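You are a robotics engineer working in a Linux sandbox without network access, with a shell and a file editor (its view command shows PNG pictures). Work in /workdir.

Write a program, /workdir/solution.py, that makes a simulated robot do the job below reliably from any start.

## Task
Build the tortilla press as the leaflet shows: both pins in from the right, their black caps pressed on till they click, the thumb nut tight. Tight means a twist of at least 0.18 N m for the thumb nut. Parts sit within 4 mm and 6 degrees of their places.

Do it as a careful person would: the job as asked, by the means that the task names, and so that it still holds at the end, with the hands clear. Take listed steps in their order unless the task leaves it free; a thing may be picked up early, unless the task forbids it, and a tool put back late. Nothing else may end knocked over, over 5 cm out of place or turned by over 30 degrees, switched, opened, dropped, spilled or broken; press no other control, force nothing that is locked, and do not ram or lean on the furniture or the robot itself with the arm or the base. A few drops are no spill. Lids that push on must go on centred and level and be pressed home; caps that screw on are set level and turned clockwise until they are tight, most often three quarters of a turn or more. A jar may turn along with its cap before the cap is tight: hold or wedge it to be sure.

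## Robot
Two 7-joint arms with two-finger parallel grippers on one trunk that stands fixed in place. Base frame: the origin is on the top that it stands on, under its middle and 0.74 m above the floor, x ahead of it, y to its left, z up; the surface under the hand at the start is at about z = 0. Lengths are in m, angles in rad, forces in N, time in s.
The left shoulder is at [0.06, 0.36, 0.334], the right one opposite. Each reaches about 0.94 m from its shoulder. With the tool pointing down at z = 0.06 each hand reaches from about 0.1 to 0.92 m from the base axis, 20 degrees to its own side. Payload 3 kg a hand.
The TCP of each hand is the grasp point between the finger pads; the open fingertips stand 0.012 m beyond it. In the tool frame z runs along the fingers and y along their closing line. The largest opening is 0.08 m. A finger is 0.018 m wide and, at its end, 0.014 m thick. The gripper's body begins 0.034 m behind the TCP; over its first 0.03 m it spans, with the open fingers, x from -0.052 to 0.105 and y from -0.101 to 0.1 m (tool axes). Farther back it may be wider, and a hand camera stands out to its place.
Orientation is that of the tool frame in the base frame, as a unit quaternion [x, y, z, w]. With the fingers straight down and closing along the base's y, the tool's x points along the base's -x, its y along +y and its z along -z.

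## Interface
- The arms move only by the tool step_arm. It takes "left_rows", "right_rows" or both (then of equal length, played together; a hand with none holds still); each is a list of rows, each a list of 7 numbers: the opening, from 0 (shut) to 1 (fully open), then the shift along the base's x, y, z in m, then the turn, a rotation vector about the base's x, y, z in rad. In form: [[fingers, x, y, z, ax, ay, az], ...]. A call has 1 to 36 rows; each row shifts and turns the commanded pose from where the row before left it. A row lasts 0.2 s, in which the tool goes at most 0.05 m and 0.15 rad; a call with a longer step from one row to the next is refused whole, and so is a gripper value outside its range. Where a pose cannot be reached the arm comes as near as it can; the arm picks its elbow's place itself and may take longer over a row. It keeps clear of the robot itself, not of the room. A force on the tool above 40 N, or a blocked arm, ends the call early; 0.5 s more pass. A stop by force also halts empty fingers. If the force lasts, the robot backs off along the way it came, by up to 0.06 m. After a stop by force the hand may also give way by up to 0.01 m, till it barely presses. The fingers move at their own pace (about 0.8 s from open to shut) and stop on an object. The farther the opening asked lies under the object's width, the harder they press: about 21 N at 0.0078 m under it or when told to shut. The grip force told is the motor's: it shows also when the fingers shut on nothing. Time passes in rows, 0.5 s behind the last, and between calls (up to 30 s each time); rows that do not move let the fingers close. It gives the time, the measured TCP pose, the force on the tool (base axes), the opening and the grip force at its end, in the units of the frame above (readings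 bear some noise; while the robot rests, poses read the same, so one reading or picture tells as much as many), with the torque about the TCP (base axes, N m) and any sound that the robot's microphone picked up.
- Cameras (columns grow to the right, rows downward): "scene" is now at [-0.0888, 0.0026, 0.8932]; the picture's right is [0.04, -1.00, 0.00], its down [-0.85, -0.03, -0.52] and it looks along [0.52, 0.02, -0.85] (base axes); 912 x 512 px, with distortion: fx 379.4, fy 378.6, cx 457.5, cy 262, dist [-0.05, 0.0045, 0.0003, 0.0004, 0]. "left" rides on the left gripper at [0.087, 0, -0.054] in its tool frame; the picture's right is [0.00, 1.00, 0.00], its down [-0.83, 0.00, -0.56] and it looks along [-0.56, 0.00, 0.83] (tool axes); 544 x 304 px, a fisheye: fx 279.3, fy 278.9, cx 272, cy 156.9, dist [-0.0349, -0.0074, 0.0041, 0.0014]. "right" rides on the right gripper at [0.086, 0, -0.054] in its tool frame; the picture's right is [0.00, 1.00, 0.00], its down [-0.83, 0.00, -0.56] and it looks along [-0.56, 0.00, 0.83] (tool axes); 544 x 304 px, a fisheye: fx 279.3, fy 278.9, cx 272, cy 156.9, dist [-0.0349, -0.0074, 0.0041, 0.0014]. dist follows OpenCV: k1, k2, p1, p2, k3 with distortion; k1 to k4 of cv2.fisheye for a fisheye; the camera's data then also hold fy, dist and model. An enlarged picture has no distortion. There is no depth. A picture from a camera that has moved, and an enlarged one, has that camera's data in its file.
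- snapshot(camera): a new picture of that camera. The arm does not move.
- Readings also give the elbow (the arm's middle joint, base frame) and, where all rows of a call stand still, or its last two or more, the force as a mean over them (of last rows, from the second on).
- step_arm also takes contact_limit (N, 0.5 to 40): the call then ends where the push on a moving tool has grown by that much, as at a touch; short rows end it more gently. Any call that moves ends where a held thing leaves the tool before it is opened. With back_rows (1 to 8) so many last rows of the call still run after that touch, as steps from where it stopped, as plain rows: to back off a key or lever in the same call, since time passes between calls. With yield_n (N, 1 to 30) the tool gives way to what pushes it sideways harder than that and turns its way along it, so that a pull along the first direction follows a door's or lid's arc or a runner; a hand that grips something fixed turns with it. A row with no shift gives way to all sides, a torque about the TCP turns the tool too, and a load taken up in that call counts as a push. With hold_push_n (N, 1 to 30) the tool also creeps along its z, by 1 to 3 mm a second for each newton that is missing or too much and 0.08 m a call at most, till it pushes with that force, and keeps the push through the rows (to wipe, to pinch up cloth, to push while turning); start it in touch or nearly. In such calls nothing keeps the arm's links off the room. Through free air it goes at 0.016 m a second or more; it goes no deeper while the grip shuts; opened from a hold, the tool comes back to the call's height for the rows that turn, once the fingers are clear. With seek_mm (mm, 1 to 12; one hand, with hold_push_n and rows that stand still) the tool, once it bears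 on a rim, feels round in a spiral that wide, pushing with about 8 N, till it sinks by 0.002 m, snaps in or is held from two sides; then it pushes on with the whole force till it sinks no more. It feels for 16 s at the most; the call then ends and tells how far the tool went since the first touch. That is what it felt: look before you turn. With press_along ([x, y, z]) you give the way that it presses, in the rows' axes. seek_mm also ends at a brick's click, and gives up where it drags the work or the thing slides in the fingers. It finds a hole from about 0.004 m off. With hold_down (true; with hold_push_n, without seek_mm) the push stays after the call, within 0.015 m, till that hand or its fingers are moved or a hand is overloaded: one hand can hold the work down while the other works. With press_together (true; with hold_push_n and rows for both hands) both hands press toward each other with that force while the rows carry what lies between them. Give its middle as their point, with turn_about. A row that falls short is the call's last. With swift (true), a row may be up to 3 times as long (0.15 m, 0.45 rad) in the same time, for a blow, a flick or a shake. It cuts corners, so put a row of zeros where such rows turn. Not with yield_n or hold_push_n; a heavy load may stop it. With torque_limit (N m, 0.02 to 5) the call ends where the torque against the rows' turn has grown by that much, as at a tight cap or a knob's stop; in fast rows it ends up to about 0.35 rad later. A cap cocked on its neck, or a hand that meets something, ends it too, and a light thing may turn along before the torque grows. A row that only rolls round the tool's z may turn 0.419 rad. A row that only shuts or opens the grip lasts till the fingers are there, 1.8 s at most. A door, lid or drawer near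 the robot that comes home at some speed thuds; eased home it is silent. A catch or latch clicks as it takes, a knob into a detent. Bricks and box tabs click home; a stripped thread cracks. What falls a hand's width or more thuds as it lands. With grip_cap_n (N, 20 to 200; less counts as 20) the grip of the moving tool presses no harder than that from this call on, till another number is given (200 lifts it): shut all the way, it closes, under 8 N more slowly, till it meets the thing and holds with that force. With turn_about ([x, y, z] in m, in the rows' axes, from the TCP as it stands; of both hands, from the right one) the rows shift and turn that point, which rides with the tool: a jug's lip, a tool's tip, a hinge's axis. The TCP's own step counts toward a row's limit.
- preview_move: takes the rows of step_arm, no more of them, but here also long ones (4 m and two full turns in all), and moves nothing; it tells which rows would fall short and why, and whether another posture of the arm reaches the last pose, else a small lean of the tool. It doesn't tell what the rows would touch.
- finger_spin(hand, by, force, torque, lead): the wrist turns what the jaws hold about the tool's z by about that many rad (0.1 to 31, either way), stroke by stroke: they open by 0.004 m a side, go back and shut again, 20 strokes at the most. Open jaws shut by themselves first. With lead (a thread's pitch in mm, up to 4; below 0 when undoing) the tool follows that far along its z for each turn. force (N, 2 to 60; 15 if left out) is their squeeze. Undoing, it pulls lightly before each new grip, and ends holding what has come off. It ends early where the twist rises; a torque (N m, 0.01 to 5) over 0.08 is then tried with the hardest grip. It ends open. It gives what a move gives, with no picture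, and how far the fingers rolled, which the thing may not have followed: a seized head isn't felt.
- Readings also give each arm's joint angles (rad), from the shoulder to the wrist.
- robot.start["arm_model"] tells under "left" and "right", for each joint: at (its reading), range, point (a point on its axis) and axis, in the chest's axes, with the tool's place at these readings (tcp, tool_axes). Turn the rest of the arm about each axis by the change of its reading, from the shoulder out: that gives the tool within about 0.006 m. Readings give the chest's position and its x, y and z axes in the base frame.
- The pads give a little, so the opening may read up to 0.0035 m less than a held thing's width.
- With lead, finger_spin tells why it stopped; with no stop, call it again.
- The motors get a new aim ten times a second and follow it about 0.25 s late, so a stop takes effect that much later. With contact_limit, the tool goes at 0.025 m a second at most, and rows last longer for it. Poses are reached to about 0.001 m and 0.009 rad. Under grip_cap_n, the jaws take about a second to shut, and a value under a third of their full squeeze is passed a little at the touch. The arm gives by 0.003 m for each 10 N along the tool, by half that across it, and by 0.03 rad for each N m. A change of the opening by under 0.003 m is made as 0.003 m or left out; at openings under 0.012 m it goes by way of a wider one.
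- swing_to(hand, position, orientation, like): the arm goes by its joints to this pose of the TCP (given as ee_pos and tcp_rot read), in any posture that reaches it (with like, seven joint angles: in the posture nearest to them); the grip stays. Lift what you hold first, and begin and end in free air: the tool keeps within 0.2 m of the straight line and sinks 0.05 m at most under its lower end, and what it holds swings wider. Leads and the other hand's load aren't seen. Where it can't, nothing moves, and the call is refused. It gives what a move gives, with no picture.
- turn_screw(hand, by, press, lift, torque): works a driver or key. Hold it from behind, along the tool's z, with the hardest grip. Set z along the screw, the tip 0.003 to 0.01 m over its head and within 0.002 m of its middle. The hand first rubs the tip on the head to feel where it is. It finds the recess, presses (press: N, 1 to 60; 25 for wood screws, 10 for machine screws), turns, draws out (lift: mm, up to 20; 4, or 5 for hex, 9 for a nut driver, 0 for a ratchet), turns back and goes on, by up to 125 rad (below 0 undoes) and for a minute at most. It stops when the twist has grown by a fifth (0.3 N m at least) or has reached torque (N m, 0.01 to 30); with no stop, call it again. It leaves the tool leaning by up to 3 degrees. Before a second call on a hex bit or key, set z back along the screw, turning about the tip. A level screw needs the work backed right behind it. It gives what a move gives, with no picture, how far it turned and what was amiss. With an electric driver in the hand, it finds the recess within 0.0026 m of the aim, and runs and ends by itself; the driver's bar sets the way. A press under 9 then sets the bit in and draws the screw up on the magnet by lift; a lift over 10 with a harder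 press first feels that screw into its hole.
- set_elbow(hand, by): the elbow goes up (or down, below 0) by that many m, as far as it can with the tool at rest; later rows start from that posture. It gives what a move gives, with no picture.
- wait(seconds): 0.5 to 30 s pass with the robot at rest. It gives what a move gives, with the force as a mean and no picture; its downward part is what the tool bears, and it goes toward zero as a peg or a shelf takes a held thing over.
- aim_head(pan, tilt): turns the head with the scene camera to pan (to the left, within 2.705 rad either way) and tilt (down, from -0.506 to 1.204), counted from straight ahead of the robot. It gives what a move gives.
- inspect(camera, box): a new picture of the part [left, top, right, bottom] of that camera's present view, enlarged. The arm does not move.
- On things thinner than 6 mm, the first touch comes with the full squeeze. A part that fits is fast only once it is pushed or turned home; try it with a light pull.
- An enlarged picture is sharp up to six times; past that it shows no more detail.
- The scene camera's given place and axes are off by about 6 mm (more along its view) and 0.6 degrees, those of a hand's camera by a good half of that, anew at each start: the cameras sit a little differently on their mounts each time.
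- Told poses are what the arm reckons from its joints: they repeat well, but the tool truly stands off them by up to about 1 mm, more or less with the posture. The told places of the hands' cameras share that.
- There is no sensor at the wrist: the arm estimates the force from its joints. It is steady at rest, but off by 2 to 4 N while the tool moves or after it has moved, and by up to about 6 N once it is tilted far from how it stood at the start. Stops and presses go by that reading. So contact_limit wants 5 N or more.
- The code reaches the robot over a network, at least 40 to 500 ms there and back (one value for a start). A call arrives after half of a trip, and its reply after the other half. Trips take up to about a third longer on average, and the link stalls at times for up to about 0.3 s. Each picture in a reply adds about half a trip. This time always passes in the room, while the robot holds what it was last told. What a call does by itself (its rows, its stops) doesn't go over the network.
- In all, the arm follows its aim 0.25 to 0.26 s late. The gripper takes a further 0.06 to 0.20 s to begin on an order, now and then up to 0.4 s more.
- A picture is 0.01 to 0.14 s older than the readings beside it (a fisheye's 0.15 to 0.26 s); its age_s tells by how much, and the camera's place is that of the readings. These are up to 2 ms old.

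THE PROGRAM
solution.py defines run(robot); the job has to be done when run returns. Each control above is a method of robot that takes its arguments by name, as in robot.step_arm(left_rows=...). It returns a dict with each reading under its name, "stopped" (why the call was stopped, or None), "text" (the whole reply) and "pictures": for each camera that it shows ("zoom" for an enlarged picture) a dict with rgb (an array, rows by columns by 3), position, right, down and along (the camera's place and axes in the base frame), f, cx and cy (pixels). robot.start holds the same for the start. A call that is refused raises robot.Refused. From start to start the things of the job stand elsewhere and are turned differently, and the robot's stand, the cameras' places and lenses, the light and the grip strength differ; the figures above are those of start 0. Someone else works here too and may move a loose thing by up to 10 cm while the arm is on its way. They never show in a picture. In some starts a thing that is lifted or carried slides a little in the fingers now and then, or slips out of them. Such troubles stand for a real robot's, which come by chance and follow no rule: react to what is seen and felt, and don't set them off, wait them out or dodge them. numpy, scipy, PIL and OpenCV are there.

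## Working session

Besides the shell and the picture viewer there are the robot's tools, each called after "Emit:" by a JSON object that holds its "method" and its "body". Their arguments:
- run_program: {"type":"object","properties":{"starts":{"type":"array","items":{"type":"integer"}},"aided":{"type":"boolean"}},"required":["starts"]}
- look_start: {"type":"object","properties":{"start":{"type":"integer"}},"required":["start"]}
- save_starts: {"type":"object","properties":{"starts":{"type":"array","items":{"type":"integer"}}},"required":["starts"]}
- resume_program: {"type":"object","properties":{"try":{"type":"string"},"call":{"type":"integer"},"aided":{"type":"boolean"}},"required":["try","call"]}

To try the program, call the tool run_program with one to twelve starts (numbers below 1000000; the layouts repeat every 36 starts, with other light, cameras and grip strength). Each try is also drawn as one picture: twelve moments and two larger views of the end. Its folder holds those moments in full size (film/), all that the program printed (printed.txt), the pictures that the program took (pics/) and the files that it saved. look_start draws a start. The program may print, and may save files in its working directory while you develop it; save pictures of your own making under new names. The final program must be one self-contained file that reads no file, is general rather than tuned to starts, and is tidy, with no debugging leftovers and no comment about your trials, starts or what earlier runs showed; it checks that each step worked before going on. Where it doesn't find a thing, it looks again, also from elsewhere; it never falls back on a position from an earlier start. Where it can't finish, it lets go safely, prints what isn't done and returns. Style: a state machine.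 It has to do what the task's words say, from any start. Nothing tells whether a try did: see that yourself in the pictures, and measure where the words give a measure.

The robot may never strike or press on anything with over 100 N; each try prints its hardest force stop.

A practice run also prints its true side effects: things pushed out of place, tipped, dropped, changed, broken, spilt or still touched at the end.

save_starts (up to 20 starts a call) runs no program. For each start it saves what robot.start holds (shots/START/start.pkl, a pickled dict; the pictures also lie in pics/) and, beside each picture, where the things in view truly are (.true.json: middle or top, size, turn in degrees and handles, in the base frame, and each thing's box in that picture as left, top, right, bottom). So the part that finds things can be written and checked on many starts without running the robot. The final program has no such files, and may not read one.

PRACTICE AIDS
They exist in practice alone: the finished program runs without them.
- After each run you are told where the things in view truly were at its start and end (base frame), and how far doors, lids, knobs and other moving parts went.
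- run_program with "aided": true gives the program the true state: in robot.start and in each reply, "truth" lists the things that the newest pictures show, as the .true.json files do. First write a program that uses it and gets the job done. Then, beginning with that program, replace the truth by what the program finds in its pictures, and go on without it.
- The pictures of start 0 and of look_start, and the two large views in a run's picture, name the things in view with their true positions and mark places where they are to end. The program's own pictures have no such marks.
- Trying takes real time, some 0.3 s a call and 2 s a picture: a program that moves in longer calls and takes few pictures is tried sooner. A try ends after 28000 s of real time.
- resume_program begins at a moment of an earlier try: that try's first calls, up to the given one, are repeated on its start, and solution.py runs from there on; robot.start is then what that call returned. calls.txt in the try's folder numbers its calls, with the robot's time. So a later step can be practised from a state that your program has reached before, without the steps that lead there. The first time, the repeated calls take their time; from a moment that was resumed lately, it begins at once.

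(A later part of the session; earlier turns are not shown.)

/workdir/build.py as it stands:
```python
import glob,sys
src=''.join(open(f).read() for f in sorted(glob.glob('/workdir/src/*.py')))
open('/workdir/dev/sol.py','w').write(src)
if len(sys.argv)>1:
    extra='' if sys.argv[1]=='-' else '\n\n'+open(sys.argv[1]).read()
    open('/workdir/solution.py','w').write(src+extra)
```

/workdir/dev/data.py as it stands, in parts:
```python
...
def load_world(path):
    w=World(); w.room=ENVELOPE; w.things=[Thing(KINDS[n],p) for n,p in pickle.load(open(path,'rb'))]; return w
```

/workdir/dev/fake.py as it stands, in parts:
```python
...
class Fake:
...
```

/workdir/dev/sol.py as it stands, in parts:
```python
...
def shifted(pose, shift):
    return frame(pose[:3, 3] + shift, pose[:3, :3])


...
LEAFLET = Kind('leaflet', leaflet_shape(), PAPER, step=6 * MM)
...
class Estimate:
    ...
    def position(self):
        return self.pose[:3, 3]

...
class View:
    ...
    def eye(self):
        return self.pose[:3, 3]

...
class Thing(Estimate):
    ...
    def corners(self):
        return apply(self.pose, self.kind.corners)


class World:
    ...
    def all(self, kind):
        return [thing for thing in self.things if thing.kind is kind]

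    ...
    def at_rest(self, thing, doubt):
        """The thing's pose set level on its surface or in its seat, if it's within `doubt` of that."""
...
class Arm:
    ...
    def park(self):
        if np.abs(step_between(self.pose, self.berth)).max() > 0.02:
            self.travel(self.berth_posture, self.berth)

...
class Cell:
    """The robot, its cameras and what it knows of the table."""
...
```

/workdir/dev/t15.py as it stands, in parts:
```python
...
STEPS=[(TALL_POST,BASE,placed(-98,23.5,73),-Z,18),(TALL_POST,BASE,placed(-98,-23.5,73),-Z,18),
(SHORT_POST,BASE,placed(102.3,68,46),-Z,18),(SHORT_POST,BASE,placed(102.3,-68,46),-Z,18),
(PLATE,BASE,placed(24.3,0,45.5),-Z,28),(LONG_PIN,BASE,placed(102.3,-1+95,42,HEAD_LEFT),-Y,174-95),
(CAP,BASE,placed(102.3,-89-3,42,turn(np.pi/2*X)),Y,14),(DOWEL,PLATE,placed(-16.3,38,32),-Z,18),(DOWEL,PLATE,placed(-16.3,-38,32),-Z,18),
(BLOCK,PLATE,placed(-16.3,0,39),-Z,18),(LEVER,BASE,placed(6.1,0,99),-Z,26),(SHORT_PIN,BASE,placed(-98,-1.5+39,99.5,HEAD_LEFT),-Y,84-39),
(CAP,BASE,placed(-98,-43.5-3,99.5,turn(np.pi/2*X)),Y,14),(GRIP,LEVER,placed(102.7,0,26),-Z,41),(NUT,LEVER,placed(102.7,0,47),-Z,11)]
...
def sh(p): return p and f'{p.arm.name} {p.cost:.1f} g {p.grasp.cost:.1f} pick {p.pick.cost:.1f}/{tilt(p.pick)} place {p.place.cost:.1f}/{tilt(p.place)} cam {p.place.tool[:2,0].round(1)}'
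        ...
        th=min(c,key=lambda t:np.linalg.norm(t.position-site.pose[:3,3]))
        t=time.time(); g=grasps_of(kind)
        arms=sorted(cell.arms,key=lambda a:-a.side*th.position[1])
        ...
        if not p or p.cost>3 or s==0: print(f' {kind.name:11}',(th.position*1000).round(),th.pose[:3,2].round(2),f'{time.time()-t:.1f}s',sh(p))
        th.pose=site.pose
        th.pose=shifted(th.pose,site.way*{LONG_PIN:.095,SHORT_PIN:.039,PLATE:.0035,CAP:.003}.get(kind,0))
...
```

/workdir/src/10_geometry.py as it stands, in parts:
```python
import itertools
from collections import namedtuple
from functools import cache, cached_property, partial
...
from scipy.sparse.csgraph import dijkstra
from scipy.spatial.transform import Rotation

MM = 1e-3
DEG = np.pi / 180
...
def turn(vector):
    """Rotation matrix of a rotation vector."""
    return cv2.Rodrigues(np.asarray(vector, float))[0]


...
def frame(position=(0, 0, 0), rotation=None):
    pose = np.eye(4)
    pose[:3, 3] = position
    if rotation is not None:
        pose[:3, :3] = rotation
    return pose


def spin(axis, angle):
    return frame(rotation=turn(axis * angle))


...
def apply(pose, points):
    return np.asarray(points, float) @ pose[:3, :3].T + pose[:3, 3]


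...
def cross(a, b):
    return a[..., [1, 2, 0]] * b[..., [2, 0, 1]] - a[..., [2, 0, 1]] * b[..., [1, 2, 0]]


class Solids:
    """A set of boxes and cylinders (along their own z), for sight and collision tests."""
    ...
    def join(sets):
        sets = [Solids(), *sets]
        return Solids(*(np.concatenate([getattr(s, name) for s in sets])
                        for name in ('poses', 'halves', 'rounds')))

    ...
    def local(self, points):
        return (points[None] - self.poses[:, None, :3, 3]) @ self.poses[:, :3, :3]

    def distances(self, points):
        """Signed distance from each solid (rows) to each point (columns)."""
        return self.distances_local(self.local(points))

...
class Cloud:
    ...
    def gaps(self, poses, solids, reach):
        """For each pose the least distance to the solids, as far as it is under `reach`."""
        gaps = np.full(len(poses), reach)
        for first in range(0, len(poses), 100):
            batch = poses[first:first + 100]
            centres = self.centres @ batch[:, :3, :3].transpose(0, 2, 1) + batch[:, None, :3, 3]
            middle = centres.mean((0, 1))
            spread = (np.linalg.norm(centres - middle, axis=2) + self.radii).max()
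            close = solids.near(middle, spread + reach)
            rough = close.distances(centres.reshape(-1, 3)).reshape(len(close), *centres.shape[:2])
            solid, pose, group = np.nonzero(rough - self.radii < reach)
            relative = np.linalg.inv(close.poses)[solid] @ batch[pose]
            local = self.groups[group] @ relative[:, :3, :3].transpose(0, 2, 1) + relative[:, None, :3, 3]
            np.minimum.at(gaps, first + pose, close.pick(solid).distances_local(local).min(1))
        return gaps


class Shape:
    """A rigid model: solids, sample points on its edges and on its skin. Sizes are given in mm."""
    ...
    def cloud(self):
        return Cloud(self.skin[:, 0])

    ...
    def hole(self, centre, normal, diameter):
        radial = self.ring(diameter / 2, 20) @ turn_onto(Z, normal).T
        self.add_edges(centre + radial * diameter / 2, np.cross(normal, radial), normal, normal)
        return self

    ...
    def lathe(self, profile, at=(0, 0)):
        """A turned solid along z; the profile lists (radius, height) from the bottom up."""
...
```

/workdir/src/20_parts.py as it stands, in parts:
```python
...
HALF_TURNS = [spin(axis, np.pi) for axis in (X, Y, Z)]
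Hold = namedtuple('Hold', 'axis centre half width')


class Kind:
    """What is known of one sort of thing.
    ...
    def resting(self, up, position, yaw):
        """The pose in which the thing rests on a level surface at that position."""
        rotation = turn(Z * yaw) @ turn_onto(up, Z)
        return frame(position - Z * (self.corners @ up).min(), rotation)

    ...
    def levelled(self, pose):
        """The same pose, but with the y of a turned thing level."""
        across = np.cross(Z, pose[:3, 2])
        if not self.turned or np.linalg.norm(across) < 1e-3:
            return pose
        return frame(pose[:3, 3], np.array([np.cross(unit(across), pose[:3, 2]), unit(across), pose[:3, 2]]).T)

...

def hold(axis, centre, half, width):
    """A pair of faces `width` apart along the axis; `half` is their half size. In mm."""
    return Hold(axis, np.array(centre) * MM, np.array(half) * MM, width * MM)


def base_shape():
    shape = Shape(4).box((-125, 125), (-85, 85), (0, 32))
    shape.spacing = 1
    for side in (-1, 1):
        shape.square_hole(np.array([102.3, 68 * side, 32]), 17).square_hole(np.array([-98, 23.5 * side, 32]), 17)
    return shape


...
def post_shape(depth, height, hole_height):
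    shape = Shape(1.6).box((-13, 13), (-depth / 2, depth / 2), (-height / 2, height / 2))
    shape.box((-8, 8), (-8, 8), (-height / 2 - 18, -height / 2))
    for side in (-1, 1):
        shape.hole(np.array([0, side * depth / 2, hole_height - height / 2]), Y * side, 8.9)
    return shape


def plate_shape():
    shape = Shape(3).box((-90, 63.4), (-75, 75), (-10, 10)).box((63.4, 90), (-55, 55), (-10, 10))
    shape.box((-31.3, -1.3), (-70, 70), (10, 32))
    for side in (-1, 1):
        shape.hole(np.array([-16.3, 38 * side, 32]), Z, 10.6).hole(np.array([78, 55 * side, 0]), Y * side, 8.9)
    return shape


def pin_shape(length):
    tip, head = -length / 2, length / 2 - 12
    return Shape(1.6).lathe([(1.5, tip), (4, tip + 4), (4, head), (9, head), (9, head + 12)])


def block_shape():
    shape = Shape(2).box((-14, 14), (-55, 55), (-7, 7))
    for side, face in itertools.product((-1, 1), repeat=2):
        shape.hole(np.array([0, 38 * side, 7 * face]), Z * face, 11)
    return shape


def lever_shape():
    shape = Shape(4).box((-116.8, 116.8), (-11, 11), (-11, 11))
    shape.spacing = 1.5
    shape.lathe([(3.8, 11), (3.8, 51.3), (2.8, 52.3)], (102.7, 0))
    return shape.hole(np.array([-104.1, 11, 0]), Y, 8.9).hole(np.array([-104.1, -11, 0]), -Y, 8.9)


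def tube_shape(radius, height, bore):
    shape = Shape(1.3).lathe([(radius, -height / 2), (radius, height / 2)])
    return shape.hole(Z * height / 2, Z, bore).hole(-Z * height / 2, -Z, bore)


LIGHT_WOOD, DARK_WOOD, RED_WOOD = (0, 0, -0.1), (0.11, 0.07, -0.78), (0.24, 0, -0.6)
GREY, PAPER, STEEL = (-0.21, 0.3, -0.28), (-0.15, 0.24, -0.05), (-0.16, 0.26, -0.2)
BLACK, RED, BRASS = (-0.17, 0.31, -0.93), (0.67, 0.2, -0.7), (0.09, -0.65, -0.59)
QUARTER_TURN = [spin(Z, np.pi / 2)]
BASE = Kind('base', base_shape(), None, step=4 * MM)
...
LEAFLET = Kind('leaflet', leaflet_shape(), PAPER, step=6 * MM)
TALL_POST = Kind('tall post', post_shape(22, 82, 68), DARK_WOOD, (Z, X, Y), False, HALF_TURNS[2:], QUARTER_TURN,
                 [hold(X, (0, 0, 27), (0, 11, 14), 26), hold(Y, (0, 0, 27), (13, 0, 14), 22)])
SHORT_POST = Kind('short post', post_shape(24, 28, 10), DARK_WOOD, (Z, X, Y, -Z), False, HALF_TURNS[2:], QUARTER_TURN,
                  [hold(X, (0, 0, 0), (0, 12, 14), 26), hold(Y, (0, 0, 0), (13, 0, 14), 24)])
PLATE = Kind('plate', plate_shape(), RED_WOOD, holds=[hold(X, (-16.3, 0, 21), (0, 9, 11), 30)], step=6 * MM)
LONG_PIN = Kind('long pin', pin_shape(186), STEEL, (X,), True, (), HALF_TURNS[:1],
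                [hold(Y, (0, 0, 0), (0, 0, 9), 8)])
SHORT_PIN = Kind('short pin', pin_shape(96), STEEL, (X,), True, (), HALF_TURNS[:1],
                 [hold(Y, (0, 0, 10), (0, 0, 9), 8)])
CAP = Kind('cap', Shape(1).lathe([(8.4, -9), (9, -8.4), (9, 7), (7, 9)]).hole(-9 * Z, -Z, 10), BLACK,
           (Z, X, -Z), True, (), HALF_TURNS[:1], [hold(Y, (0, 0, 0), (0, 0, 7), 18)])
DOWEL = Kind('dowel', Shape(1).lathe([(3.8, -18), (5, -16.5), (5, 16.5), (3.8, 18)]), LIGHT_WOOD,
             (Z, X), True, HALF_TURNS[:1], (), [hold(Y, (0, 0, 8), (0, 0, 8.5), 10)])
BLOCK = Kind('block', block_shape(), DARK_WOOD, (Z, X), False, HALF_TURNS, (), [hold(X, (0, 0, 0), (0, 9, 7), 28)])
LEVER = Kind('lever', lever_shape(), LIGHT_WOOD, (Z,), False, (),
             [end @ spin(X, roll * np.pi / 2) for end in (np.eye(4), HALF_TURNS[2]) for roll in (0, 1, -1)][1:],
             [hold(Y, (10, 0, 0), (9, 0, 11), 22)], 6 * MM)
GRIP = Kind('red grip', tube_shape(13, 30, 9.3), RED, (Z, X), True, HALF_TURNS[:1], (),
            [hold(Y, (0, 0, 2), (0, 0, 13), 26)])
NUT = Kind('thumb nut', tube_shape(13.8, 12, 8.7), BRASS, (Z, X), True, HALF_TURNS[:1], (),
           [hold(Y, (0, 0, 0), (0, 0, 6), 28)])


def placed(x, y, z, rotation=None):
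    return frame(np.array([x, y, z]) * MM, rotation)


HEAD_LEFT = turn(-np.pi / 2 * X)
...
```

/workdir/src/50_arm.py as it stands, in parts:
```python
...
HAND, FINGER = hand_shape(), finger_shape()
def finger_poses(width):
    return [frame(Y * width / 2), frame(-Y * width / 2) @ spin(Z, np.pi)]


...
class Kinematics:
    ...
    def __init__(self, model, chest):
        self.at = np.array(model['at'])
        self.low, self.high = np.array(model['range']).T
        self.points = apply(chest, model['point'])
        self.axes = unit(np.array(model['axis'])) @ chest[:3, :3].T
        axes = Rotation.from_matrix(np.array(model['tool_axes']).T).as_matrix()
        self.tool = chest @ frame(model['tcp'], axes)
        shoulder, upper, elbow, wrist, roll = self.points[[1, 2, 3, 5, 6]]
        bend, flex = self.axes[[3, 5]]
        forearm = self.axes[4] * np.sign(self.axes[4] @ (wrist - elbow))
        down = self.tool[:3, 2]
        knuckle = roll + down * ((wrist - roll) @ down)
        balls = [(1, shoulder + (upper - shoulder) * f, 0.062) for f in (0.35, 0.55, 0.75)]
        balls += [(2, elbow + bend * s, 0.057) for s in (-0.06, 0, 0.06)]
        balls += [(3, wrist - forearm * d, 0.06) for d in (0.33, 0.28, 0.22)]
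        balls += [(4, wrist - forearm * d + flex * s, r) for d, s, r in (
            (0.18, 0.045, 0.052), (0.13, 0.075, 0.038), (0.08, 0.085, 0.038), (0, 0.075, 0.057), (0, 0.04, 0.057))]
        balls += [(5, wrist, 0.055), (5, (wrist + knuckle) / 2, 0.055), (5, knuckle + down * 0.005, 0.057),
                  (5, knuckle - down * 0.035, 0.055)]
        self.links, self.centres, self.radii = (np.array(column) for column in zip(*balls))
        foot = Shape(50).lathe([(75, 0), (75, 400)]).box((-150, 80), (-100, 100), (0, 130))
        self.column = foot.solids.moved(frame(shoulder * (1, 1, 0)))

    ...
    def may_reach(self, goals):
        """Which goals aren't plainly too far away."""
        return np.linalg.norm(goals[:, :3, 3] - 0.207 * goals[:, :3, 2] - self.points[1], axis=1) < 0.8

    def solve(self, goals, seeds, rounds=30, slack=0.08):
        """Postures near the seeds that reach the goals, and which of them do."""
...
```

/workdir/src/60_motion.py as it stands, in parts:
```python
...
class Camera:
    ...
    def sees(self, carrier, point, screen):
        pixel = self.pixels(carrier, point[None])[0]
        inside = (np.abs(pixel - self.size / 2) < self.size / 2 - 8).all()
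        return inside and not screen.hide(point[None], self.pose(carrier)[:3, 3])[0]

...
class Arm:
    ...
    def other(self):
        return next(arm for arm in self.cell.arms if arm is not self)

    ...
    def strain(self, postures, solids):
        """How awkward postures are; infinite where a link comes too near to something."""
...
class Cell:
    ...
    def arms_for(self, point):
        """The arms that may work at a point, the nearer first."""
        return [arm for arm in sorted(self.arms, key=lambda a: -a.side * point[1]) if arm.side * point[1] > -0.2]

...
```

```bash
cd /workdir; export OMP_NUM_THREADS=1
cat > src/70_grasps.py <<'EOF'


# ---------------------------------------------------------------- planning how to take and to place

PAD_MIDDLE = 3.5 * MM
PAD = np.mgrid[-7.5:8, 0:1, -3.5:11].reshape(3, -1).T * MM
HAND_CORNERS = np.concatenate(HAND.hulls + [FINGER.hulls[0] * (1, 0, 1)])
HAND_PROBES = np.concatenate(HAND.hulls + [HAND.skin[::17, 0]])
FINGER_PROBES = np.concatenate(FINGER.hulls)
HOVER = 70 * MM
RISE = 40 * MM
GOOD_GAP = 18 * MM
LAY_BY_COST = 1.5

Grasp = namedtuple('Grasp', 'tool width cost family')
Visit = namedtuple('Visit', 'cost tool opening empty loaded')
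Plan = namedtuple('Plan', 'cost arm grasp pick place site')


class Site(namedtuple('Site', 'pose way run tilt', defaults=(-Z, 22 * MM, 92 * DEG))):
    """Where a thing is taken or put: it comes in along `way` over the last `run`,
    and the hand may lean by `tilt` at the most."""

    @property
    def entry(self):
        return frame(-self.way * self.run)

    @property
    def above(self):
        return frame(Z * RISE) @ self.entry

    def mouth(self, kind):
        """Where the thing's leading end is as it begins to go in."""
        lead = (kind.corners @ self.pose[:3, :3].T @ self.way).max()
        return self.pose[:3, 3] + self.way * (lead - self.run)


def backed(tool, distance):
    """The tool pose drawn back along the fingers."""
    return tool @ frame(-Z * distance)


def tool_axes(closing, approach):
    return np.array([np.cross(closing, approach), closing, approach]).T


@cache
def grasps_of(kind):
    """Every way to take such a thing: the tool's pose in its frame, its width there, and a demerit."""
    grasps = []
    for number, hold in enumerate(kind.holds):
        signs = (1,) if kind.turned or len(kind.twins) > 1 and not hold.axis[2] else (1, -1)
        pitches = (0,) if kind.turned and hold.axis[2] else range(0, 360, 10)
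        length = np.linalg.norm(hold.slide)
        slides = np.linspace(-1, 1, 2 * int(np.ceil(length / (12 * MM))) + 1) * (length > 0)
        for sign, pitch, slide, depth in itertools.product(signs, pitches, slides, np.arange(0, 10, 1.5) * MM):
            closing = sign * hold.axis
            approach = turn(closing * pitch * DEG) @ (-X if closing[2] else -Z)
            tool = frame(hold.aim + slide * hold.slide - (PAD_MIDDLE + depth) * approach, tool_axes(closing, approach))
            touch = PAD[hold.covers(apply(tool, PAD))]
            span = np.linalg.norm(np.ptp(touch, axis=0)) if len(touch) else 0
            if span > 6.5 * MM:
                cost = 2 * max(1 - span / (15 * MM), 0) + depth / (16 * MM) + slide ** 2 * length / (50 * MM)
                grasps.append(Grasp(tool, hold.width, cost, (number, sign, pitch, round(slide * length / 0.03))))
    tools, solids = np.array([grasp.tool for grasp in grasps]), kind.shape.solids
    clear = HAND.cloud.gaps(tools, solids, GOOD_GAP) > 4 * MM
    for finger in range(2):
        poses = np.array([grasp.tool @ finger_poses(grasp.width + 2 * MM)[finger] for grasp in grasps])
        clear &= FINGER.cloud.gaps(poses, solids, MM) > 0.5 * MM
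    return [grasp for grasp, ok in zip(grasps, clear) if ok]


def presses_of(kind):
    """Ways to set the edge of the shut fingertips against the upper end of a turned thing."""
    end = frame(Z * kind.corners[:, 2].max())
    return [Grasp(end @ frame(rotation=tool_axes(side * Y, turn(Y * lean * DEG) @ X)) @ placed(-9 * side, 0, -12),
                  0.0, abs(lean - 30) / 20, (lean, side)) for lean in (20, 30, 40, 50) for side in (1, -1)]


def least_gaps(shape, paths, solids):
    """For each of several paths (columns) the least room round the shape at any of their poses (rows)."""
    paths = np.array(paths)
    return shape.cloud.gaps(paths.reshape(-1, 4, 4), solids, GOOD_GAP).reshape(paths.shape[:2]).min(0)


class Field:
    """Rough distances to some solids, laid out round a point for quick lookups."""

    PITCH, SIZE = 3 * MM, np.array([150, 150, 100])

    def __init__(self, solids, point):
        self.low = np.r_[point[:2] - self.PITCH * self.SIZE[:2] / 2, -2 * self.PITCH]
        self.distances = np.full(self.SIZE, GOOD_GAP, np.float32)
        for i, (pose, half) in enumerate(zip(solids.poses, solids.halves)):
            reach = np.abs(pose[:3, :3]) @ half + GOOD_GAP
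            box = tuple(slice(a, b + 1) for a, b in zip(*self.cells(pose[:3, 3] + np.array([-reach, reach]))))
            points = np.moveaxis(np.mgrid[box], 0, -1) * self.PITCH + self.low
            near = solids.pick([i]).distances(points.reshape(-1, 3)).reshape(points.shape[:3])
            self.distances[box] = np.minimum(self.distances[box], near)

    def cells(self, points):
        return np.clip((points - self.low) / self.PITCH + 0.5, 0, self.SIZE - 1).astype(np.int32)

    def gaps(self, poses, probes):
        """The least distance of the probes (shared, or a set for each pose) at each pose."""
        cells = self.cells(probes @ poses[:, :3, :3].transpose(0, 2, 1) + poses[:, None, :3, 3])
        return self.distances[cells[..., 0], cells[..., 1], cells[..., 2]].min(1)


class Access:
    """How a hand can stand at a site, for each grasp (rows) and each equal turn of the thing (columns).

    The other arm counts as parked unless its solids are given; `leeway` is taken off the room that is asked for."""

    def __init__(self, cell, thing, site, grasps, beside=None, leeway=0.0):
        self.cell, self.site, self.grasps, self.beside, self.leeway = cell, site, grasps, beside, leeway
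        self.room, self.mouth = cell.world.solids(thing), site.mouth(thing.kind)
        self.turns = thing.kind.levelled(site.pose) @ thing.kind.symmetries
        self.holds = np.array([grasp.tool for grasp in grasps])
        self.visits, self.refusals = {}, Counter()

    @cached_property
    def leans(self):
        """What the lean of the hand costs; infinite where it's too much or the hand is under the table."""
        heights = (self.turns[:, 2] @ self.holds).reshape(-1, 4)
        tilts = np.arccos(np.clip(-heights[:, 2], -1, 1))
        lowest = (heights[:, :3] @ HAND_CORNERS.T).min(1) + heights[:, 3]
        possible = (tilts < self.site.tilt) & (lowest > 0.5 * MM - self.leeway)
        return np.where(possible, 0.7 * tilts ** 2 + 2 * np.abs(heights[:, 1]), np.inf).reshape(len(self.holds), -1)

    @cached_property
    def hopes(self):
        """Rough costs: those of the lean and of the room round the hand."""
        field = Field(Solids.join([self.room] + [arm.model.column for arm in self.cell.arms]), self.site.pose[:3, 3])
        hopes = self.leans.copy()
        for index, grasp in enumerate(self.grasps):
            possible = np.isfinite(hopes[index])
            if possible.any():
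                tools = self.turns[possible] @ grasp.tool
                fingers = np.concatenate([apply(pose, FINGER_PROBES) for pose in finger_poses(grasp.width + 4 * MM)])
                palm = field.gaps(tools, HAND_PROBES)
                free = (palm > -self.leeway) & (field.gaps(tools, fingers) > -MM - self.leeway)
                hopes[index, possible] += np.where(free, self.palm_cost(palm), np.inf)
        return hopes

    @staticmethod
    def palm_cost(gaps):
        return 1.2 * (1 - gaps / GOOD_GAP) + 1.5 * np.maximum(1 - gaps / (6 * MM), 0)

    def visit(self, arm, index):
        """The best way for this arm to stand there with that grasp, or None."""
        family = arm, self.grasps[index].family
        if (arm, index) not in self.visits and self.refusals[family] < 4:
            tools, costs, openings = self.fitting(arm, index)
            visit = self.visits[arm, index] = self.reaching(arm, tools, costs, openings) if len(tools) else None
            self.refusals[family] += 0 if visit else 2 if len(tools) else 0.5
        return self.visits.get((arm, index))

    def best(self, arm):
        """The best way for this arm to stand there with any of the grasps, or None."""
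        visits = [visit._replace(cost=visit.cost + grasp.cost) for index, grasp in enumerate(self.grasps)
                  for visit in [self.visit(arm, index)] if visit]
        return min(visits, key=lambda visit: visit.cost, default=None)

    def obstacles(self, arm):
        return Solids.join([self.room, self.beside or arm.other.parked])

    def fitting(self, arm, index):
        """The tool poses for that grasp in which the hand has room to come and go, their costs and openings."""
        grasp, site = self.grasps[index], self.site
        chosen = np.argsort(self.hopes[index])[:min(np.isfinite(self.hopes[index]).sum(), 24)]
        chosen = chosen[arm.model.may_reach(self.turns[chosen] @ grasp.tool)]
        tools, costs = self.turns[chosen] @ grasp.tool, self.leans[index, chosen]
        solids = Solids.join([self.obstacles(arm), arm.model.column])
        empty = [backed(tools, HOVER * share) for share in (0, 0.2, 0.5, 1)]
        loaded = [(frame() + site.entry) / 2 @ tools, site.entry @ tools,
                  (site.entry + site.above) / 2 @ tools, site.above @ tools]
        palm = least_gaps(HAND, empty + loaded, solids)
        shut = least_gaps(FINGER, [path @ finger for path in loaded for finger in finger_poses(grasp.width)], solids)
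        openings = grasp.width + np.array([16, 10, 6]) * MM * (grasp.width > 0)
        gaps = np.array([least_gaps(FINGER, [path @ finger for path in empty[:3] for finger in finger_poses(opening)],
                                    solids) for opening in openings])
        free = (np.minimum(gaps, shut) > 0.8 * MM - self.leeway) & (palm > 1.8 * MM - self.leeway)
        tight = np.where(free, np.maximum(1 - gaps / (4 * MM), 0), np.inf) + [[0], [0.2], [0.6]]
        keep = free.any(0)
        return tools[keep], (costs + self.palm_cost(palm) + tight.min(0))[keep], openings[tight.argmin(0)][keep]

    def reaching(self, arm, tools, costs, openings):
        """The best of the tool poses that the arm can reach and come to, or None."""
        room, above = self.obstacles(arm), self.site.above @ tools
        postures, strains = arm.postures(tools, room)
        ends = []
        for poses in (backed(tools, HOVER), above):
            end, reached = arm.model.solve(poses, postures, 8)
            strains = np.maximum(strains, np.where(reached, arm.strain(end, room), np.inf))
            ends.append(end)
        costs = costs + strains + [not arm.camera.sees(pose, self.mouth, room) for pose in above]
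        best = costs.argmin()
        if np.isinf(costs[best]):
            return None
        return Visit(costs[best], tools[best], openings[best], ends[0][best], ends[1][best])


def plan_transfer(start, end):
    """The best grasp that serves at both sites, or None."""
    grasps, best, found = start.grasps, None, 0
    hopes = [grasp.cost for grasp in grasps] + start.hopes.min(1) + end.hopes.min(1)
    arms = start.cell.arms_for((start.site.pose + end.site.pose)[:3, 3] / 2)
    for index in np.argsort(hopes):
        if np.isinf(hopes[index]) or best and (found > 8 or hopes[index] > best.cost - 0.5):
            break
        for arm in arms:
            pick = start.visit(arm, index)
            place = pick and end.visit(arm, index)
            if place:
                plan = Plan(grasps[index].cost + pick.cost + place.cost, arm, grasps[index], pick, place, end.site)
                best, found = min(best or plan, plan, key=lambda p: p.cost), found + 1
                if plan.cost < hopes[index] + 1.5:
                    break
    return best


def free_spots(world, thing, radius):
    """Level places with room for a thing of that radius: on each surface the best toward either side."""
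    others = [other for other in world.things if other is not thing]
    rims = np.concatenate([apply(other.pose, other.shape.edges[:, 0]) for other in others])
    skin = np.concatenate([apply(other.pose, other.shape.skin[:, 0]) for other in others])
    grid = np.mgrid[0.34:0.7:0.005, -0.3:0.3:0.005, 0:1].reshape(3, -1).T
    solids = Solids.join([other.solids for other in others])
    tops = solids.poses[:, 2, 3] + solids.halves[:, 2]
    covered = (np.abs(solids.local(grid)[..., :2]) < solids.halves[:, None, :2]).all(2)
    grid[:, 2] = (covered * (tops * (solids.poses[:, 2, 2] > 0.999))[:, None]).max(0)
    spots = {}
    for level in np.unique(grid[grid[:, 2] < 0.08, 2]):
        points = grid[grid[:, 2] == level]
        rim, wall = (cKDTree(things[:, :2]).query(points[:, :2])[0]
                     for things in (rims[rims[:, 2] > level - MM], skin[skin[:, 2] > level + 2 * MM]))
        for side in (-1, 1):
            merits = np.minimum(wall, 0.07) - 0.3 * np.linalg.norm(points[:, :2] - (0.5, 0.2 * side), axis=1)
            merits[(rim < radius + 4 * MM) | (wall < radius + 12 * MM)] = -np.inf
            if np.isfinite(merits.max()):
                spots[level, merits.argmax()] = points[merits.argmax()]
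    return list(spots.values())


def lay_bys(world, thing):
    """Sites where the thing could be put down for a while."""
    kind = thing.kind
    for up in kind.rests:
        rolls = kind.turned and not up[2]
        radius = np.linalg.norm(np.cross(kind.corners, up), axis=1).max() + 15 * MM * rolls
        for spot in free_spots(world, thing, radius):
            if np.linalg.norm(spot[:2] - thing.position[:2]) > 20 * MM:
                for yaw in (0,) if kind.turned and up[2] else (0, 90, 180, 270):
                    yield Site(kind.resting(up, spot, yaw * DEG))


def plan_move(cell, thing, site):
    """How to bring the thing to the site, or else to a lay-by from where it's easier; None if there's no way."""
    grasps = grasps_of(thing.kind)
    demerits = np.array([grasp.cost for grasp in grasps])
    start, end = Access(cell, thing, Site(thing.pose), grasps), Access(cell, thing, site, grasps)
    best = plan_transfer(start, end)
    if best and best.cost < 3 * LAY_BY_COST:
        return best

    def hope(stop):
        return sum((demerits + stop.leans.min(1) + access.hopes.min(1)).min() for access in (start, end))

    stops = [Access(cell, thing, lay_by, grasps) for lay_by in lay_bys(cell.world, thing)]
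    found = 0
    for stop in sorted(stops, key=hope):
        if found > 3 or hope(stop) + LAY_BY_COST >= (best.cost if best else np.inf):
            break
        first = plan_transfer(start, stop)
        second = first and plan_transfer(stop, end)
        if first:
            cost = max(first.cost, second.cost) + 0.3 * min(first.cost, second.cost) if second else first.cost + 50
            plan = first._replace(cost=cost + LAY_BY_COST)
            best, found = min(best or plan, plan, key=lambda p: p.cost), found + bool(second)
    return best
EOF
python3 - <<'EOF'
p='/workdir/src/10_geometry.py'; s=open(p).read()
s=s.replace("from collections import namedtuple","from collections import Counter, namedtuple").replace("from scipy.spatial.transform","from scipy.spatial import cKDTree\nfrom scipy.spatial.transform")
open(p,'w').write(s)
p='/workdir/src/20_parts.py'; s=open(p).read()
s=s.replace("Hold = namedtuple('Hold', 'axis centre half width')\n","")
a=s.index("def hold("); b=s.index("def base_shape")
s=s[:a]+'''class Hold:
    """A pair of faces, `width` apart along the axis, with their middle and half size.
    The pads are best set at `aim`, and may be as far as `slide` from it. Given in mm."""

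    def __init__(self, axis, width, middle, half, aim=None, slide=0 * Z):
        self.axis, self.width, self.slide = axis, width * MM, slide * MM
        self.middle, self.half = np.array(middle) * MM, np.maximum(half, 0.6) * MM
        self.aim = self.middle if aim is None else np.array(aim) * MM

    def covers(self, points):
        return (np.abs(points - self.middle) <= self.half).all(1)


'''+s[b:]
a=s.index("TALL_POST = Kind"); b=s.index("def placed")
s=s[:a]+'''TALL_POST = Kind('tall post', post_shape(22, 82, 68), DARK_WOOD, (Z, X, Y), False, HALF_TURNS[2:], QUARTER_TURN,
                 [Hold(X, 26, CENTRE, (0, 11, 41), (0, 0, 24), 12 * Z), Hold(Y, 22, CENTRE, (13, 0, 41), (0, 0, 24), 12 * Z)])
SHORT_POST = Kind('short post', post_shape(24, 28, 10), DARK_WOOD, (Z, X, Y, -Z), False, HALF_TURNS[2:], QUARTER_TURN,
                  [Hold(X, 26, CENTRE, (0, 12, 14), slide=5 * Z), Hold(Y, 24, CENTRE, (13, 0, 14), slide=5 * Z),
                   Hold(Z, 46, (0, 0, -9), (7, 7, 0))])
PLATE = Kind('plate', plate_shape(), RED_WOOD, holds=[Hold(X, 30, (-16.3, 0, 21), (0, 70, 11), (-16.3, 0, 26))],
             step=6 * MM)
LONG_PIN = Kind('long pin', pin_shape(186), STEEL, (X,), True, (), HALF_TURNS[:1],
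                [Hold(Y, 8, CENTRE, (0, 0, 80), (0, 0, 15), 24 * Z)])
SHORT_PIN = Kind('short pin', pin_shape(96), STEEL, (X,), True, (), HALF_TURNS[:1],
                 [Hold(Y, 8, CENTRE, (0, 0, 35), (0, 0, 12), 10 * Z)])
CAP = Kind('cap', Shape(1).lathe([(8.4, -9), (9, -8.4), (9, 7), (7, 9)]).hole(-9 * Z, -Z, 10), BLACK,
           (Z, X, -Z), True, (), HALF_TURNS[:1], [Hold(Y, 18, CENTRE, (0, 0, 7), slide=3 * Z), Hold(Z, 18, CENTRE, (5, 5, 0))])
DOWEL = Kind('dowel', Shape(1).lathe([(3.8, -18), (5, -16.5), (5, 16.5), (3.8, 18)]), LIGHT_WOOD, (Z, X), True,
             HALF_TURNS[:1], (), [Hold(Y, 10, CENTRE, (0, 0, 16.5), (0, 0, 9), 4 * Z), Hold(Z, 36, CENTRE, (3, 3, 0))])
BLOCK = Kind('block', block_shape(), DARK_WOOD, (Z, X), False, HALF_TURNS, (),
             [Hold(X, 28, CENTRE, (0, 55, 7), slide=48 * Y)])
LEVER = Kind('lever', lever_shape(), LIGHT_WOOD, (Z,), False, (),
             [end @ spin(X, roll * np.pi / 2) for end in (np.eye(4), HALF_TURNS[2]) for roll in (0, 1, -1)][1:],
             [Hold(Y, 22, CENTRE, (116, 0, 11), (10, 0, 0), 60 * X)], 6 * MM)
GRIP = Kind('red grip', tube_shape(13, 30, 9.3), RED, (Z, X), True, HALF_TURNS[:1], (),
            [Hold(Y, 26, CENTRE, (0, 0, 15), (0, 0, 2), 7 * Z), Hold(Z, 30, CENTRE, (9, 9, 0))])
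NUT = Kind('thumb nut', tube_shape(13.8, 12, 8.7), BRASS, (Z, X), True, HALF_TURNS[:1], (),
           [Hold(Y, 27.6, CENTRE, (3, 0, 6))])


'''+s[b:]
s=s.replace("QUARTER_TURN = [","CENTRE = (0, 0, 0)\nQUARTER_TURN = [")
open(p,'w').write(s)
p='/workdir/src/50_arm.py'; s=open(p).read()
s=s.replace('''        foot = Shape(50).lathe([(75, 0), (75, 400)]).box((-150, 80), (-100, 100), (0, 130))
''','''        foot = Shape(50).lathe([(78, 0), (78, 30), (66, 30), (66, 400)])
        foot.box((-155, 20), (-96, 96), (0, 30)).box((-155, 0), (-70, 70), (0, 130))
''')
open(p,'w').write(s)
p='/workdir/src/60_motion.py'; s=open(p).read()
s=s.replace('''        """The arms that may work at a point, the nearer first."""
        return [arm for arm in sorted(self.arms, key=lambda a: -a.side * point[1]) if arm.side * point[1] > -0.2]''','''        """Both arms, the one on the point's side first."""
        return sorted(self.arms, key=lambda arm: -arm.side * point[1])''')
open(p,'w').write(s)
p='/workdir/src/10_geometry.py'; s=open(p).read()
s=s.replace('''        gaps = np.full(len(poses), reach)
''','''        gaps = np.full(len(poses), reach)
''')
open(p,'w').write(s)
p='/workdir/dev/t15.py'; s=open(p).read()
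a=s.index("        t=time.time(); g="); b=s.index("        th.pose=site.pose")
s=s[:a]+'''        for leg in range(4):
            t=time.time(); p=plan_move(cell,th,site)
            if not p or p.cost>3.5 or leg or p.site is not site or time.time()-t>6: print(f' {kind.name:11}',leg,(th.position*1000).round(),th.pose[:3,2].round(2),f'{time.time()-t:.1f}s',sh(p))
            if not p or p.site is site: break
            th.pose=p.site.pose
'''+s[b:]
open(p,'w').write(s)
EOF
python3 build.py
cd dev; python3 t15.py 0 1 3 6 9 12 > /tmp/a.txt 2>&1 & cd /workdir/dev; python3 t15.py 18 21 24 26 27 30 > /tmp/b.txt 2>&1; wait; cat /tmp/a.txt /tmp/b.txt
```

```text
start 0
 short post  0 [671. -37.  13.] [0.14 0.99 0.  ] 20.1s left 3.8 g 0.0 pick 0.3/0 place 0.3/0 cam [ 1. -0.]
 short post  1 [515.  70.  45.] [0. 1. 0.] 1.3s left 2.1 g 0.4 pick 1.2/59 place 0.5/29 cam [ 0.9 -0. ]
 short post  0 [ 771. -340.   13.] [ 0.94 -0.34 -0.  ] 24.0s right 4.3 g 0.0 pick 0.4/0 place 0.3/0 cam [ 1. -0.]
 short post  1 [515. -20.  45.] [-0. -1.  0.] 0.6s right 2.6 g 0.1 pick 2.0/59 place 0.5/29 cam [ 0.9 -0. ]
 cap         0 [ 715. -198.    9.] [-0.  0.  1.] 10.6s right 5.1 g 0.8 pick 0.8/19 place 0.7/19 cam [-0.9  0. ]
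 cap         1 [480. -35.  61.] [0. 0. 1.] 1.5s right 2.9 g 0.8 pick 1.7/70 place 0.4/19 cam [-0.  -0.9]
 dowel       0 [355. 252.   5.] [-1.   -0.08 -0.  ] 7.7s left 4.8 g 0.5 pick 1.4/9 place 0.2/9 cam [-1. -0.]
 dowel       1 [675. 225.  28.] [-1.  0.  0.] 2.2s left 2.7 g 0.7 pick 0.5/30 place 1.5/59 cam [0.3 0.4]
 dowel       0 [355. 360.   5.] [-1.    0.09  0.  ] 6.6s left 5.3 g 0.5 pick 1.8/10 place 0.5/10 cam [-0.  1.]
 dowel       1 [675. 225.  28.] [-0. -1.  0.] 1.5s right 3.0 g 0.9 pick 0.9/39 place 1.2/49 cam [ 0.3 -0.6]
 thumb nut   0 [379. 411.  12.] [ 0. -0.  1.] 1.8s left 4.0 g 1.2 pick 2.6/0 place 0.1/0 cam [-0.9  0.5]
 total 91
start 1
 block       0 [398. 141.  12.] [-0.   -0.37  0.93] 0.6s None
 red grip    0 [205. 275.  15.] [-0. -0.  1.] 2.7s right 4.0 g 0.2 pick 3.4/29 place 0.4/30 cam [-0.6 -0.6]
 thumb nut   0 [342. 400.  12.] [-0.  0.  1.] 9.3s left 4.9 g 1.1 pick 1.0/10 place 0.7/10 cam [-0.5  0.9]
 thumb nut   1 [490. 200.  12.] [0. 0. 1.] 1.7s left 1.7 g 1.2 pick 0.3/0 place 0.1/0 cam [-0.9  0.5]
 total 28
start 3
 short post  0 [ 645. -337.   19.] [0.95 0.32 0.  ] 10.2s right 3.8 g 0.1 pick 0.6/0 place 0.3/0 cam [ 1. -0.]
 short post  1 [500. -20.  45.] [-0. -1.  0.] 0.7s right 2.0 g 0.2 pick 1.2/49 place 0.7/39 cam [0.8 0. ]
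 red grip    0 [305. 334.  13.] [-1.    0.05  0.  ] 2.6s left 3.6 g 0.4 pick 2.0/30 place 1.2/59 cam [0.4 0.3]
 thumb nut   0 [319. 378.  11.] [-0.37 -0.    0.93] 7.3s right 4.5 g 0.6 pick 1.8/10 place 0.5/30 cam [-0.4 -0.7]
 thumb nut   1 [570. 285.  29.] [0. 0. 1.] 0.5s left 0.5 g 0.3 pick 0.1/0 place 0.1/0 cam [-0.9  0.5]
 total 36
start 6
 short post  0 [ 739. -193.   12.] [0.93 0.37 0.  ] 3.5s right 3.7 g 0.1 pick 0.2/0 place 0.3/0 cam [ 1. -0.]
 short post  1 [500. -20.  44.] [ 0. -1.  0.] 0.4s right 2.0 g 0.5 pick 0.7/40 place 0.8/50 cam [-0.   0.6]
 plate       0 [ 379. -308.   16.] [-0. -0.  1.] 0.2s right 3.6 g 0.6 pick 1.4/0 place 1.6/0 cam [ 0. -1.]
 cap         0 [ 636. -156.   15.] [-0. -0.  1.] 6.9s right 4.8 g 0.7 pick 0.3/0 place 0.5/0 cam [-1.   0.3]
 cap         1 [430. -35.  61.] [0. 0. 1.] 0.8s right 2.8 g 0.8 pick 1.7/70 place 0.4/20 cam [ 0.  -0.9]
 dowel       0 [209. 264.  18.] [ 0. -0.  1.] 12.0s left 6.7 g 1.2 pick 4.2/60 place 1.3/60 cam [-0.   0.5]
 thumb nut   0 [330. 392.  12.] [-0. -0.  1.] 1.7s left 3.6 g 1.2 pick 2.3/0 place 0.1/0 cam [-0.9  0.5]
 total 39
start 9
 cap         0 [ 613. -294.   15.] [-0.  0.  1.] 9.0s right 4.8 g 0.9 pick 0.1/0 place 0.4/0 cam [-1.   0.3]
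 cap         1 [430. -35.  61.] [0. 0. 1.] 1.1s right 2.8 g 0.8 pick 1.7/70 place 0.4/20 cam [ 0.  -0.9]
 thumb nut   0 [353. 383.  12.] [-0.  0.  1.] 1.1s left 3.6 g 1.0 pick 2.5/0 place 0.1/0 cam [-0.9  0.5]
 total 24
start 12
 short post  0 [616. -80.  13.] [-0.44  0.9   0.  ] 6.6s right 4.0 g 0.7 pick 0.5/20 place 0.8/20 cam [0.  0.9]
 short post  1 [500. -20.  45.] [-0. -1.  0.] 0.7s left 1.9 g 0.3 pick 0.9/49 place 0.7/39 cam [0.8 0. ]
 cap         0 [ 645. -180.   15.] [-0.  0.  1.] 12.9s right 4.8 g 0.7 pick 0.3/0 place 0.5/0 cam [-1.   0.3]
 cap         1 [430. -35.  61.] [0. 0. 1.] 1.0s right 2.8 g 0.8 pick 1.7/70 place 0.4/20 cam [ 0.  -0.9]
dowel missing
 total 32
start 18
 cap         0 [ 670. -265.   15.] [0. 0. 1.] 10.3s right 4.8 g 0.9 pick 0.1/0 place 0.4/0 cam [-1.   0.3]
 cap         1 [480. -35.  61.] [0. 0. 1.] 1.4s right 2.9 g 0.8 pick 1.7/70 place 0.4/20 cam [-0.  -0.9]
 thumb nut   0 [370. 452.   6.] [-0. -0.  1.] 7.7s left 6.5 g 1.2 pick 2.5/20 place 0.8/19 cam [-0.5  0.8]
 thumb nut   1 [505. 200.  12.] [0. 0. 1.] 1.4s left 1.6 g 1.2 pick 0.3/0 place 0.1/0 cam [-0.9  0.5]
 total 38
start 21
 plate       0 [ 394. -360.   13.] [ 0.   -0.07  1.  ] 0.5s None
 cap         0 [ 655. -292.   15.] [-0. -0.  1.] 8.4s right 4.8 g 0.7 pick 0.3/0 place 0.5/0 cam [-1.   0.3]
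 cap         1 [430. -35.  61.] [0. 0. 1.] 1.5s right 2.8 g 0.8 pick 1.7/70 place 0.4/20 cam [ 0.  -0.9]
cap missing
 thumb nut   0 [321. 389.  12.] [-0.42  0.    0.91] 11.1s left 5.3 g 1.4 pick 1.5/14 place 0.4/10 cam [-0.5  0.9]
 thumb nut   1 [ 480. -200.   12.] [0. 0. 1.] 1.1s right 1.6 g 1.2 pick 0.3/0 place 0.2/0 cam [-0.9 -0.5]
 total 38
start 24
 short post  0 [ 561. -427.   12.] [ 0.3  -0.95  0.  ] 4.5s right 4.6 g 0.5 pick 0.9/20 place 0.4/19 cam [ 0.9 -0. ]
 short post  1 [500. -20.  44.] [ 1. -0.  0.] 0.4s right 2.6 g 0.5 pick 1.3/40 place 0.8/49 cam [0.  0.6]
 cap         0 [ 642. -165.   15.] [ 0. -0.  1.] 9.1s right 4.8 g 0.7 pick 0.3/0 place 0.5/0 cam [-1.   0.3]
 cap         1 [430. -35.  61.] [0. 0. 1.] 1.4s right 2.8 g 0.8 pick 1.7/70 place 0.4/19 cam [-0.  -0.9]
dowel missing
 thumb nut   0 [366. 421.  12.] [ 0. -0.  1.] 1.0s left 4.0 g 1.2 pick 2.7/0 place 0.1/0 cam [-0.9  0.5]
 total 28
start 26
 short post  0 [ 529. -416.   12.] [ 0.13 -0.99 -0.  ] 2.6s right 4.4 g 0.4 pick 0.3/19 place 0.4/19 cam [ 0.9 -0. ]
 short post  1 [500. -20.  44.] [ 1. -0.  0.] 0.4s right 2.6 g 0.5 pick 1.3/40 place 0.8/49 cam [0.  0.6]
 cap         0 [ 640. -285.   15.] [ 0. -0.  1.] 10.1s right 4.7 g 0.7 pick 0.2/0 place 0.3/0 cam [-0.7 -0.7]
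 cap         1 [490.  80.  83.] [0. 0. 1.] 2.2s left 2.8 g 0.7 pick 1.7/59 place 0.5/29 cam [0.  0.9]
 thumb nut   0 [399. 455.   6.] [-0. -0.  1.] 8.4s left 5.6 g 1.2 pick 1.6/20 place 0.8/19 cam [-0.2  0.9]
 thumb nut   1 [490. 200.  12.] [0. 0. 1.] 1.3s left 1.7 g 1.2 pick 0.3/0 place 0.1/0 cam [-0.9  0.5]
 total 39
start 27
 plate       0 [ 407. -328.   16.] [-0.  0.  1.] 0.4s right 4.2 g 0.6 pick 2.0/0 place 1.6/0 cam [ 0. -1.]
 cap         0 [ 650. -228.   15.] [ 0. -0.  1.] 8.8s right 4.8 g 0.7 pick 0.3/0 place 0.5/0 cam [-1.   0.3]
 cap         1 [430. -35.  61.] [0. 0. 1.] 1.3s right 2.8 g 0.8 pick 1.7/70 place 0.4/19 cam [ 0.  -0.9]
 block       0 [233. 322.   7.] [-0. -0.  1.] 3.6s left 4.6 g 0.5 pick 3.2/10 place 0.9/9 cam [-0.  1.]
 thumb nut   0 [406. 447.   6.] [-0. -0.  1.] 6.5s left 6.6 g 1.2 pick 2.6/20 place 0.8/19 cam [-0.2  0.9]
 thumb nut   1 [490. 200.  12.] [0. 0. 1.] 1.6s left 1.7 g 1.2 pick 0.3/0 place 0.1/0 cam [-0.9  0.5]
 total 34
start 30
 cap         0 [ 603. -291.   15.] [ 0. -0.  1.] 8.2s right 4.8 g 0.9 pick 0.3/0 place 0.3/0 cam [-1.   0.3]
 cap         1 [430. -35.  61.] [0. 0. 1.] 0.9s right 2.9 g 0.8 pick 1.7/70 place 0.4/19 cam [ 0.  -0.9]
 block       0 [222. 350.   7.] [ 0. -0.  1.] 6.8s None
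 thumb nut   0 [370. 435.  10.] [0.   0.27 0.96] 12.2s left 6.3 g 1.6 pick 2.3/10 place 0.4/19 cam [-0.2  0.9]
 thumb nut   1 [490. 195.  12.] [0. 0. 1.] 1.5s left 1.7 g 1.2 pick 0.3/0 place 0.1/0 cam [-0.9  0.5]
 total 45
```

```bash
cd /workdir/dev; export OMP_NUM_THREADS=1
cat > t16.py <<'EOF'
from t15 import *
import collections
def why(acc,arm):
    out=collections.defaultdict(set)
    for i,g in enumerate(acc.grasps):
        if np.isinf(acc.leans[i].min()): continue
        if np.isinf(acc.hopes[i].min()): r='field'
        else:
            f=acc.fitting(arm,i)
            r='fit' if not len(f[0]) else 'ok' if acc.reaching(arm,*f) else 'reach'
        out[r].add(g.family[1:])
    return {k:sorted(v) if len(v)<12 else len(v) for k,v in out.items()}
def top(w,path,c,half=0.2):
    im=np.zeros((800,800,3),np.uint8)
    S=Solids.join([t.solids for t in w.things]+[a.model.column for a in cell.arms])
    for i in np.argsort(S.poses[:,2,3]+S.halves[:,2]):
        P=apply(S.poses[i],S.halves[i]*np.array(list(itertools.product((-1,1),repeat=3))))
        px=np.round(400-(P[:,1::-1]-c[1::-1])/half*400).astype(np.int32); h=cv2.convexHull(px); z=P[:,2].max()
        cv2.fillConvexPoly(im,h,(int(min(255,40+z*1500)),int(z*9000)%255,100)); cv2.polylines(im,[h],True,(255,255,255))
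    cv2.imwrite(path,im)
s=int(sys.argv[1]); steps=list(map(int,sys.argv[2:]))
cell=Cell(Fake(s)); cell.world=w=load_world(f'worlds/{s}.pkl')
for a in cell.arms: a.park()
done=[]
for th in w.things:
    if th.kind.holds: th.pose=w.at_rest(th,3*MM)
for n,(kind,anchor,pose,way,run) in enumerate(STEPS):
    A=w.all(anchor)[0]; site=Site(A.pose@pose,A.pose[:3,:3]@way,(run+4)*MM,(3 if kind is NUT else 92)*DEG)
    c=[t for t in w.all(kind) if t not in done]
    if not c: continue
    th=min(c,key=lambda t:np.linalg.norm(t.position-site.pose[:3,3]))
    if n in steps:
        g=grasps_of(kind)
        print(s,kind.name,(th.position*1000).round(),th.pose[:3,:3].T.round(2).tolist(),w.all(LEAFLET)[0].position)
        acc=Access(cell,th,Site(th.pose),g)
        for arm in cell.arms: print('  pick',arm.name,why(acc,arm))
        top(w,f'/tmp/top{s}.png',th.position)
    th.pose=shifted(site.pose,site.way*{LONG_PIN:.095,SHORT_PIN:.039,PLATE:.0035,CAP:.003}.get(kind,0)); done.append(th)
EOF
python3 t16.py 1 9; python3 t16.py 21 4; python3 t16.py 30 9; python3 -c "
import cv2,numpy as np
cv2.imwrite('/workdir/v/a.png',np.hstack([cv2.resize(cv2.imread(f'/tmp/top{s}.png'),(500,500)) for s in (1,21,30)]))"
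```

```text
1 block [398. 141.  12.] [[-0.01, 0.93, 0.37], [-1.0, -0.01, -0.01], [-0.0, -0.37, 0.93]] [ 0.294  0.017 -0.   ]
  pick left {'field': 70}
  pick right {'field': 70}
21 plate [ 394. -360.   13.] [[0.99, 0.17, 0.01], [-0.17, 0.98, 0.06], [0.0, -0.07, 1.0]] [0.295 0.029 0.   ]
  pick left {'fit': [(-1, 0, 0), (-1, 330, 0), (-1, 340, 0), (-1, 350, 0), (1, 0, 0), (1, 10, 0), (1, 20, 0), (1, 30, 0), (1, 310, 0)], 'field': [(-1, 320, 0), (1, 40, 0)], 'ok': [(-1, 10, 0), (-1, 20, 0), (-1, 30, 0), (-1, 40, 0), (1, 310, 0), (1, 320, 0), (1, 330, 0), (1, 340, 0), (1, 350, 0)], 'reach': [(-1, 10, 0), (1, 350, 0)]}
  pick right {'reach': [(-1, 0, 0), (-1, 10, 0), (1, 0, 0), (1, 20, 0), (1, 320, 0), (1, 330, 0), (1, 340, 0), (1, 350, 0)], 'ok': [(-1, 20, 0), (-1, 30, 0), (-1, 40, 0), (-1, 350, 0), (1, 10, 0), (1, 310, 0), (1, 350, 0)], 'fit': [(-1, 330, 0), (-1, 340, 0), (-1, 350, 0), (1, 20, 0), (1, 30, 0), (1, 310, 0)], 'field': [(-1, 320, 0), (1, 40, 0)]}
30 block [222. 350.   7.] [[-0.95, 0.32, 0.0], [-0.32, -0.95, -0.0], [0.0, -0.0, 1.0]] [0.293 0.023 0.   ]
  pick left {'reach': 38, 'field': 38, 'fit': 18}
  pick right {'reach': 12, 'field': 38, 'fit': 42}
```

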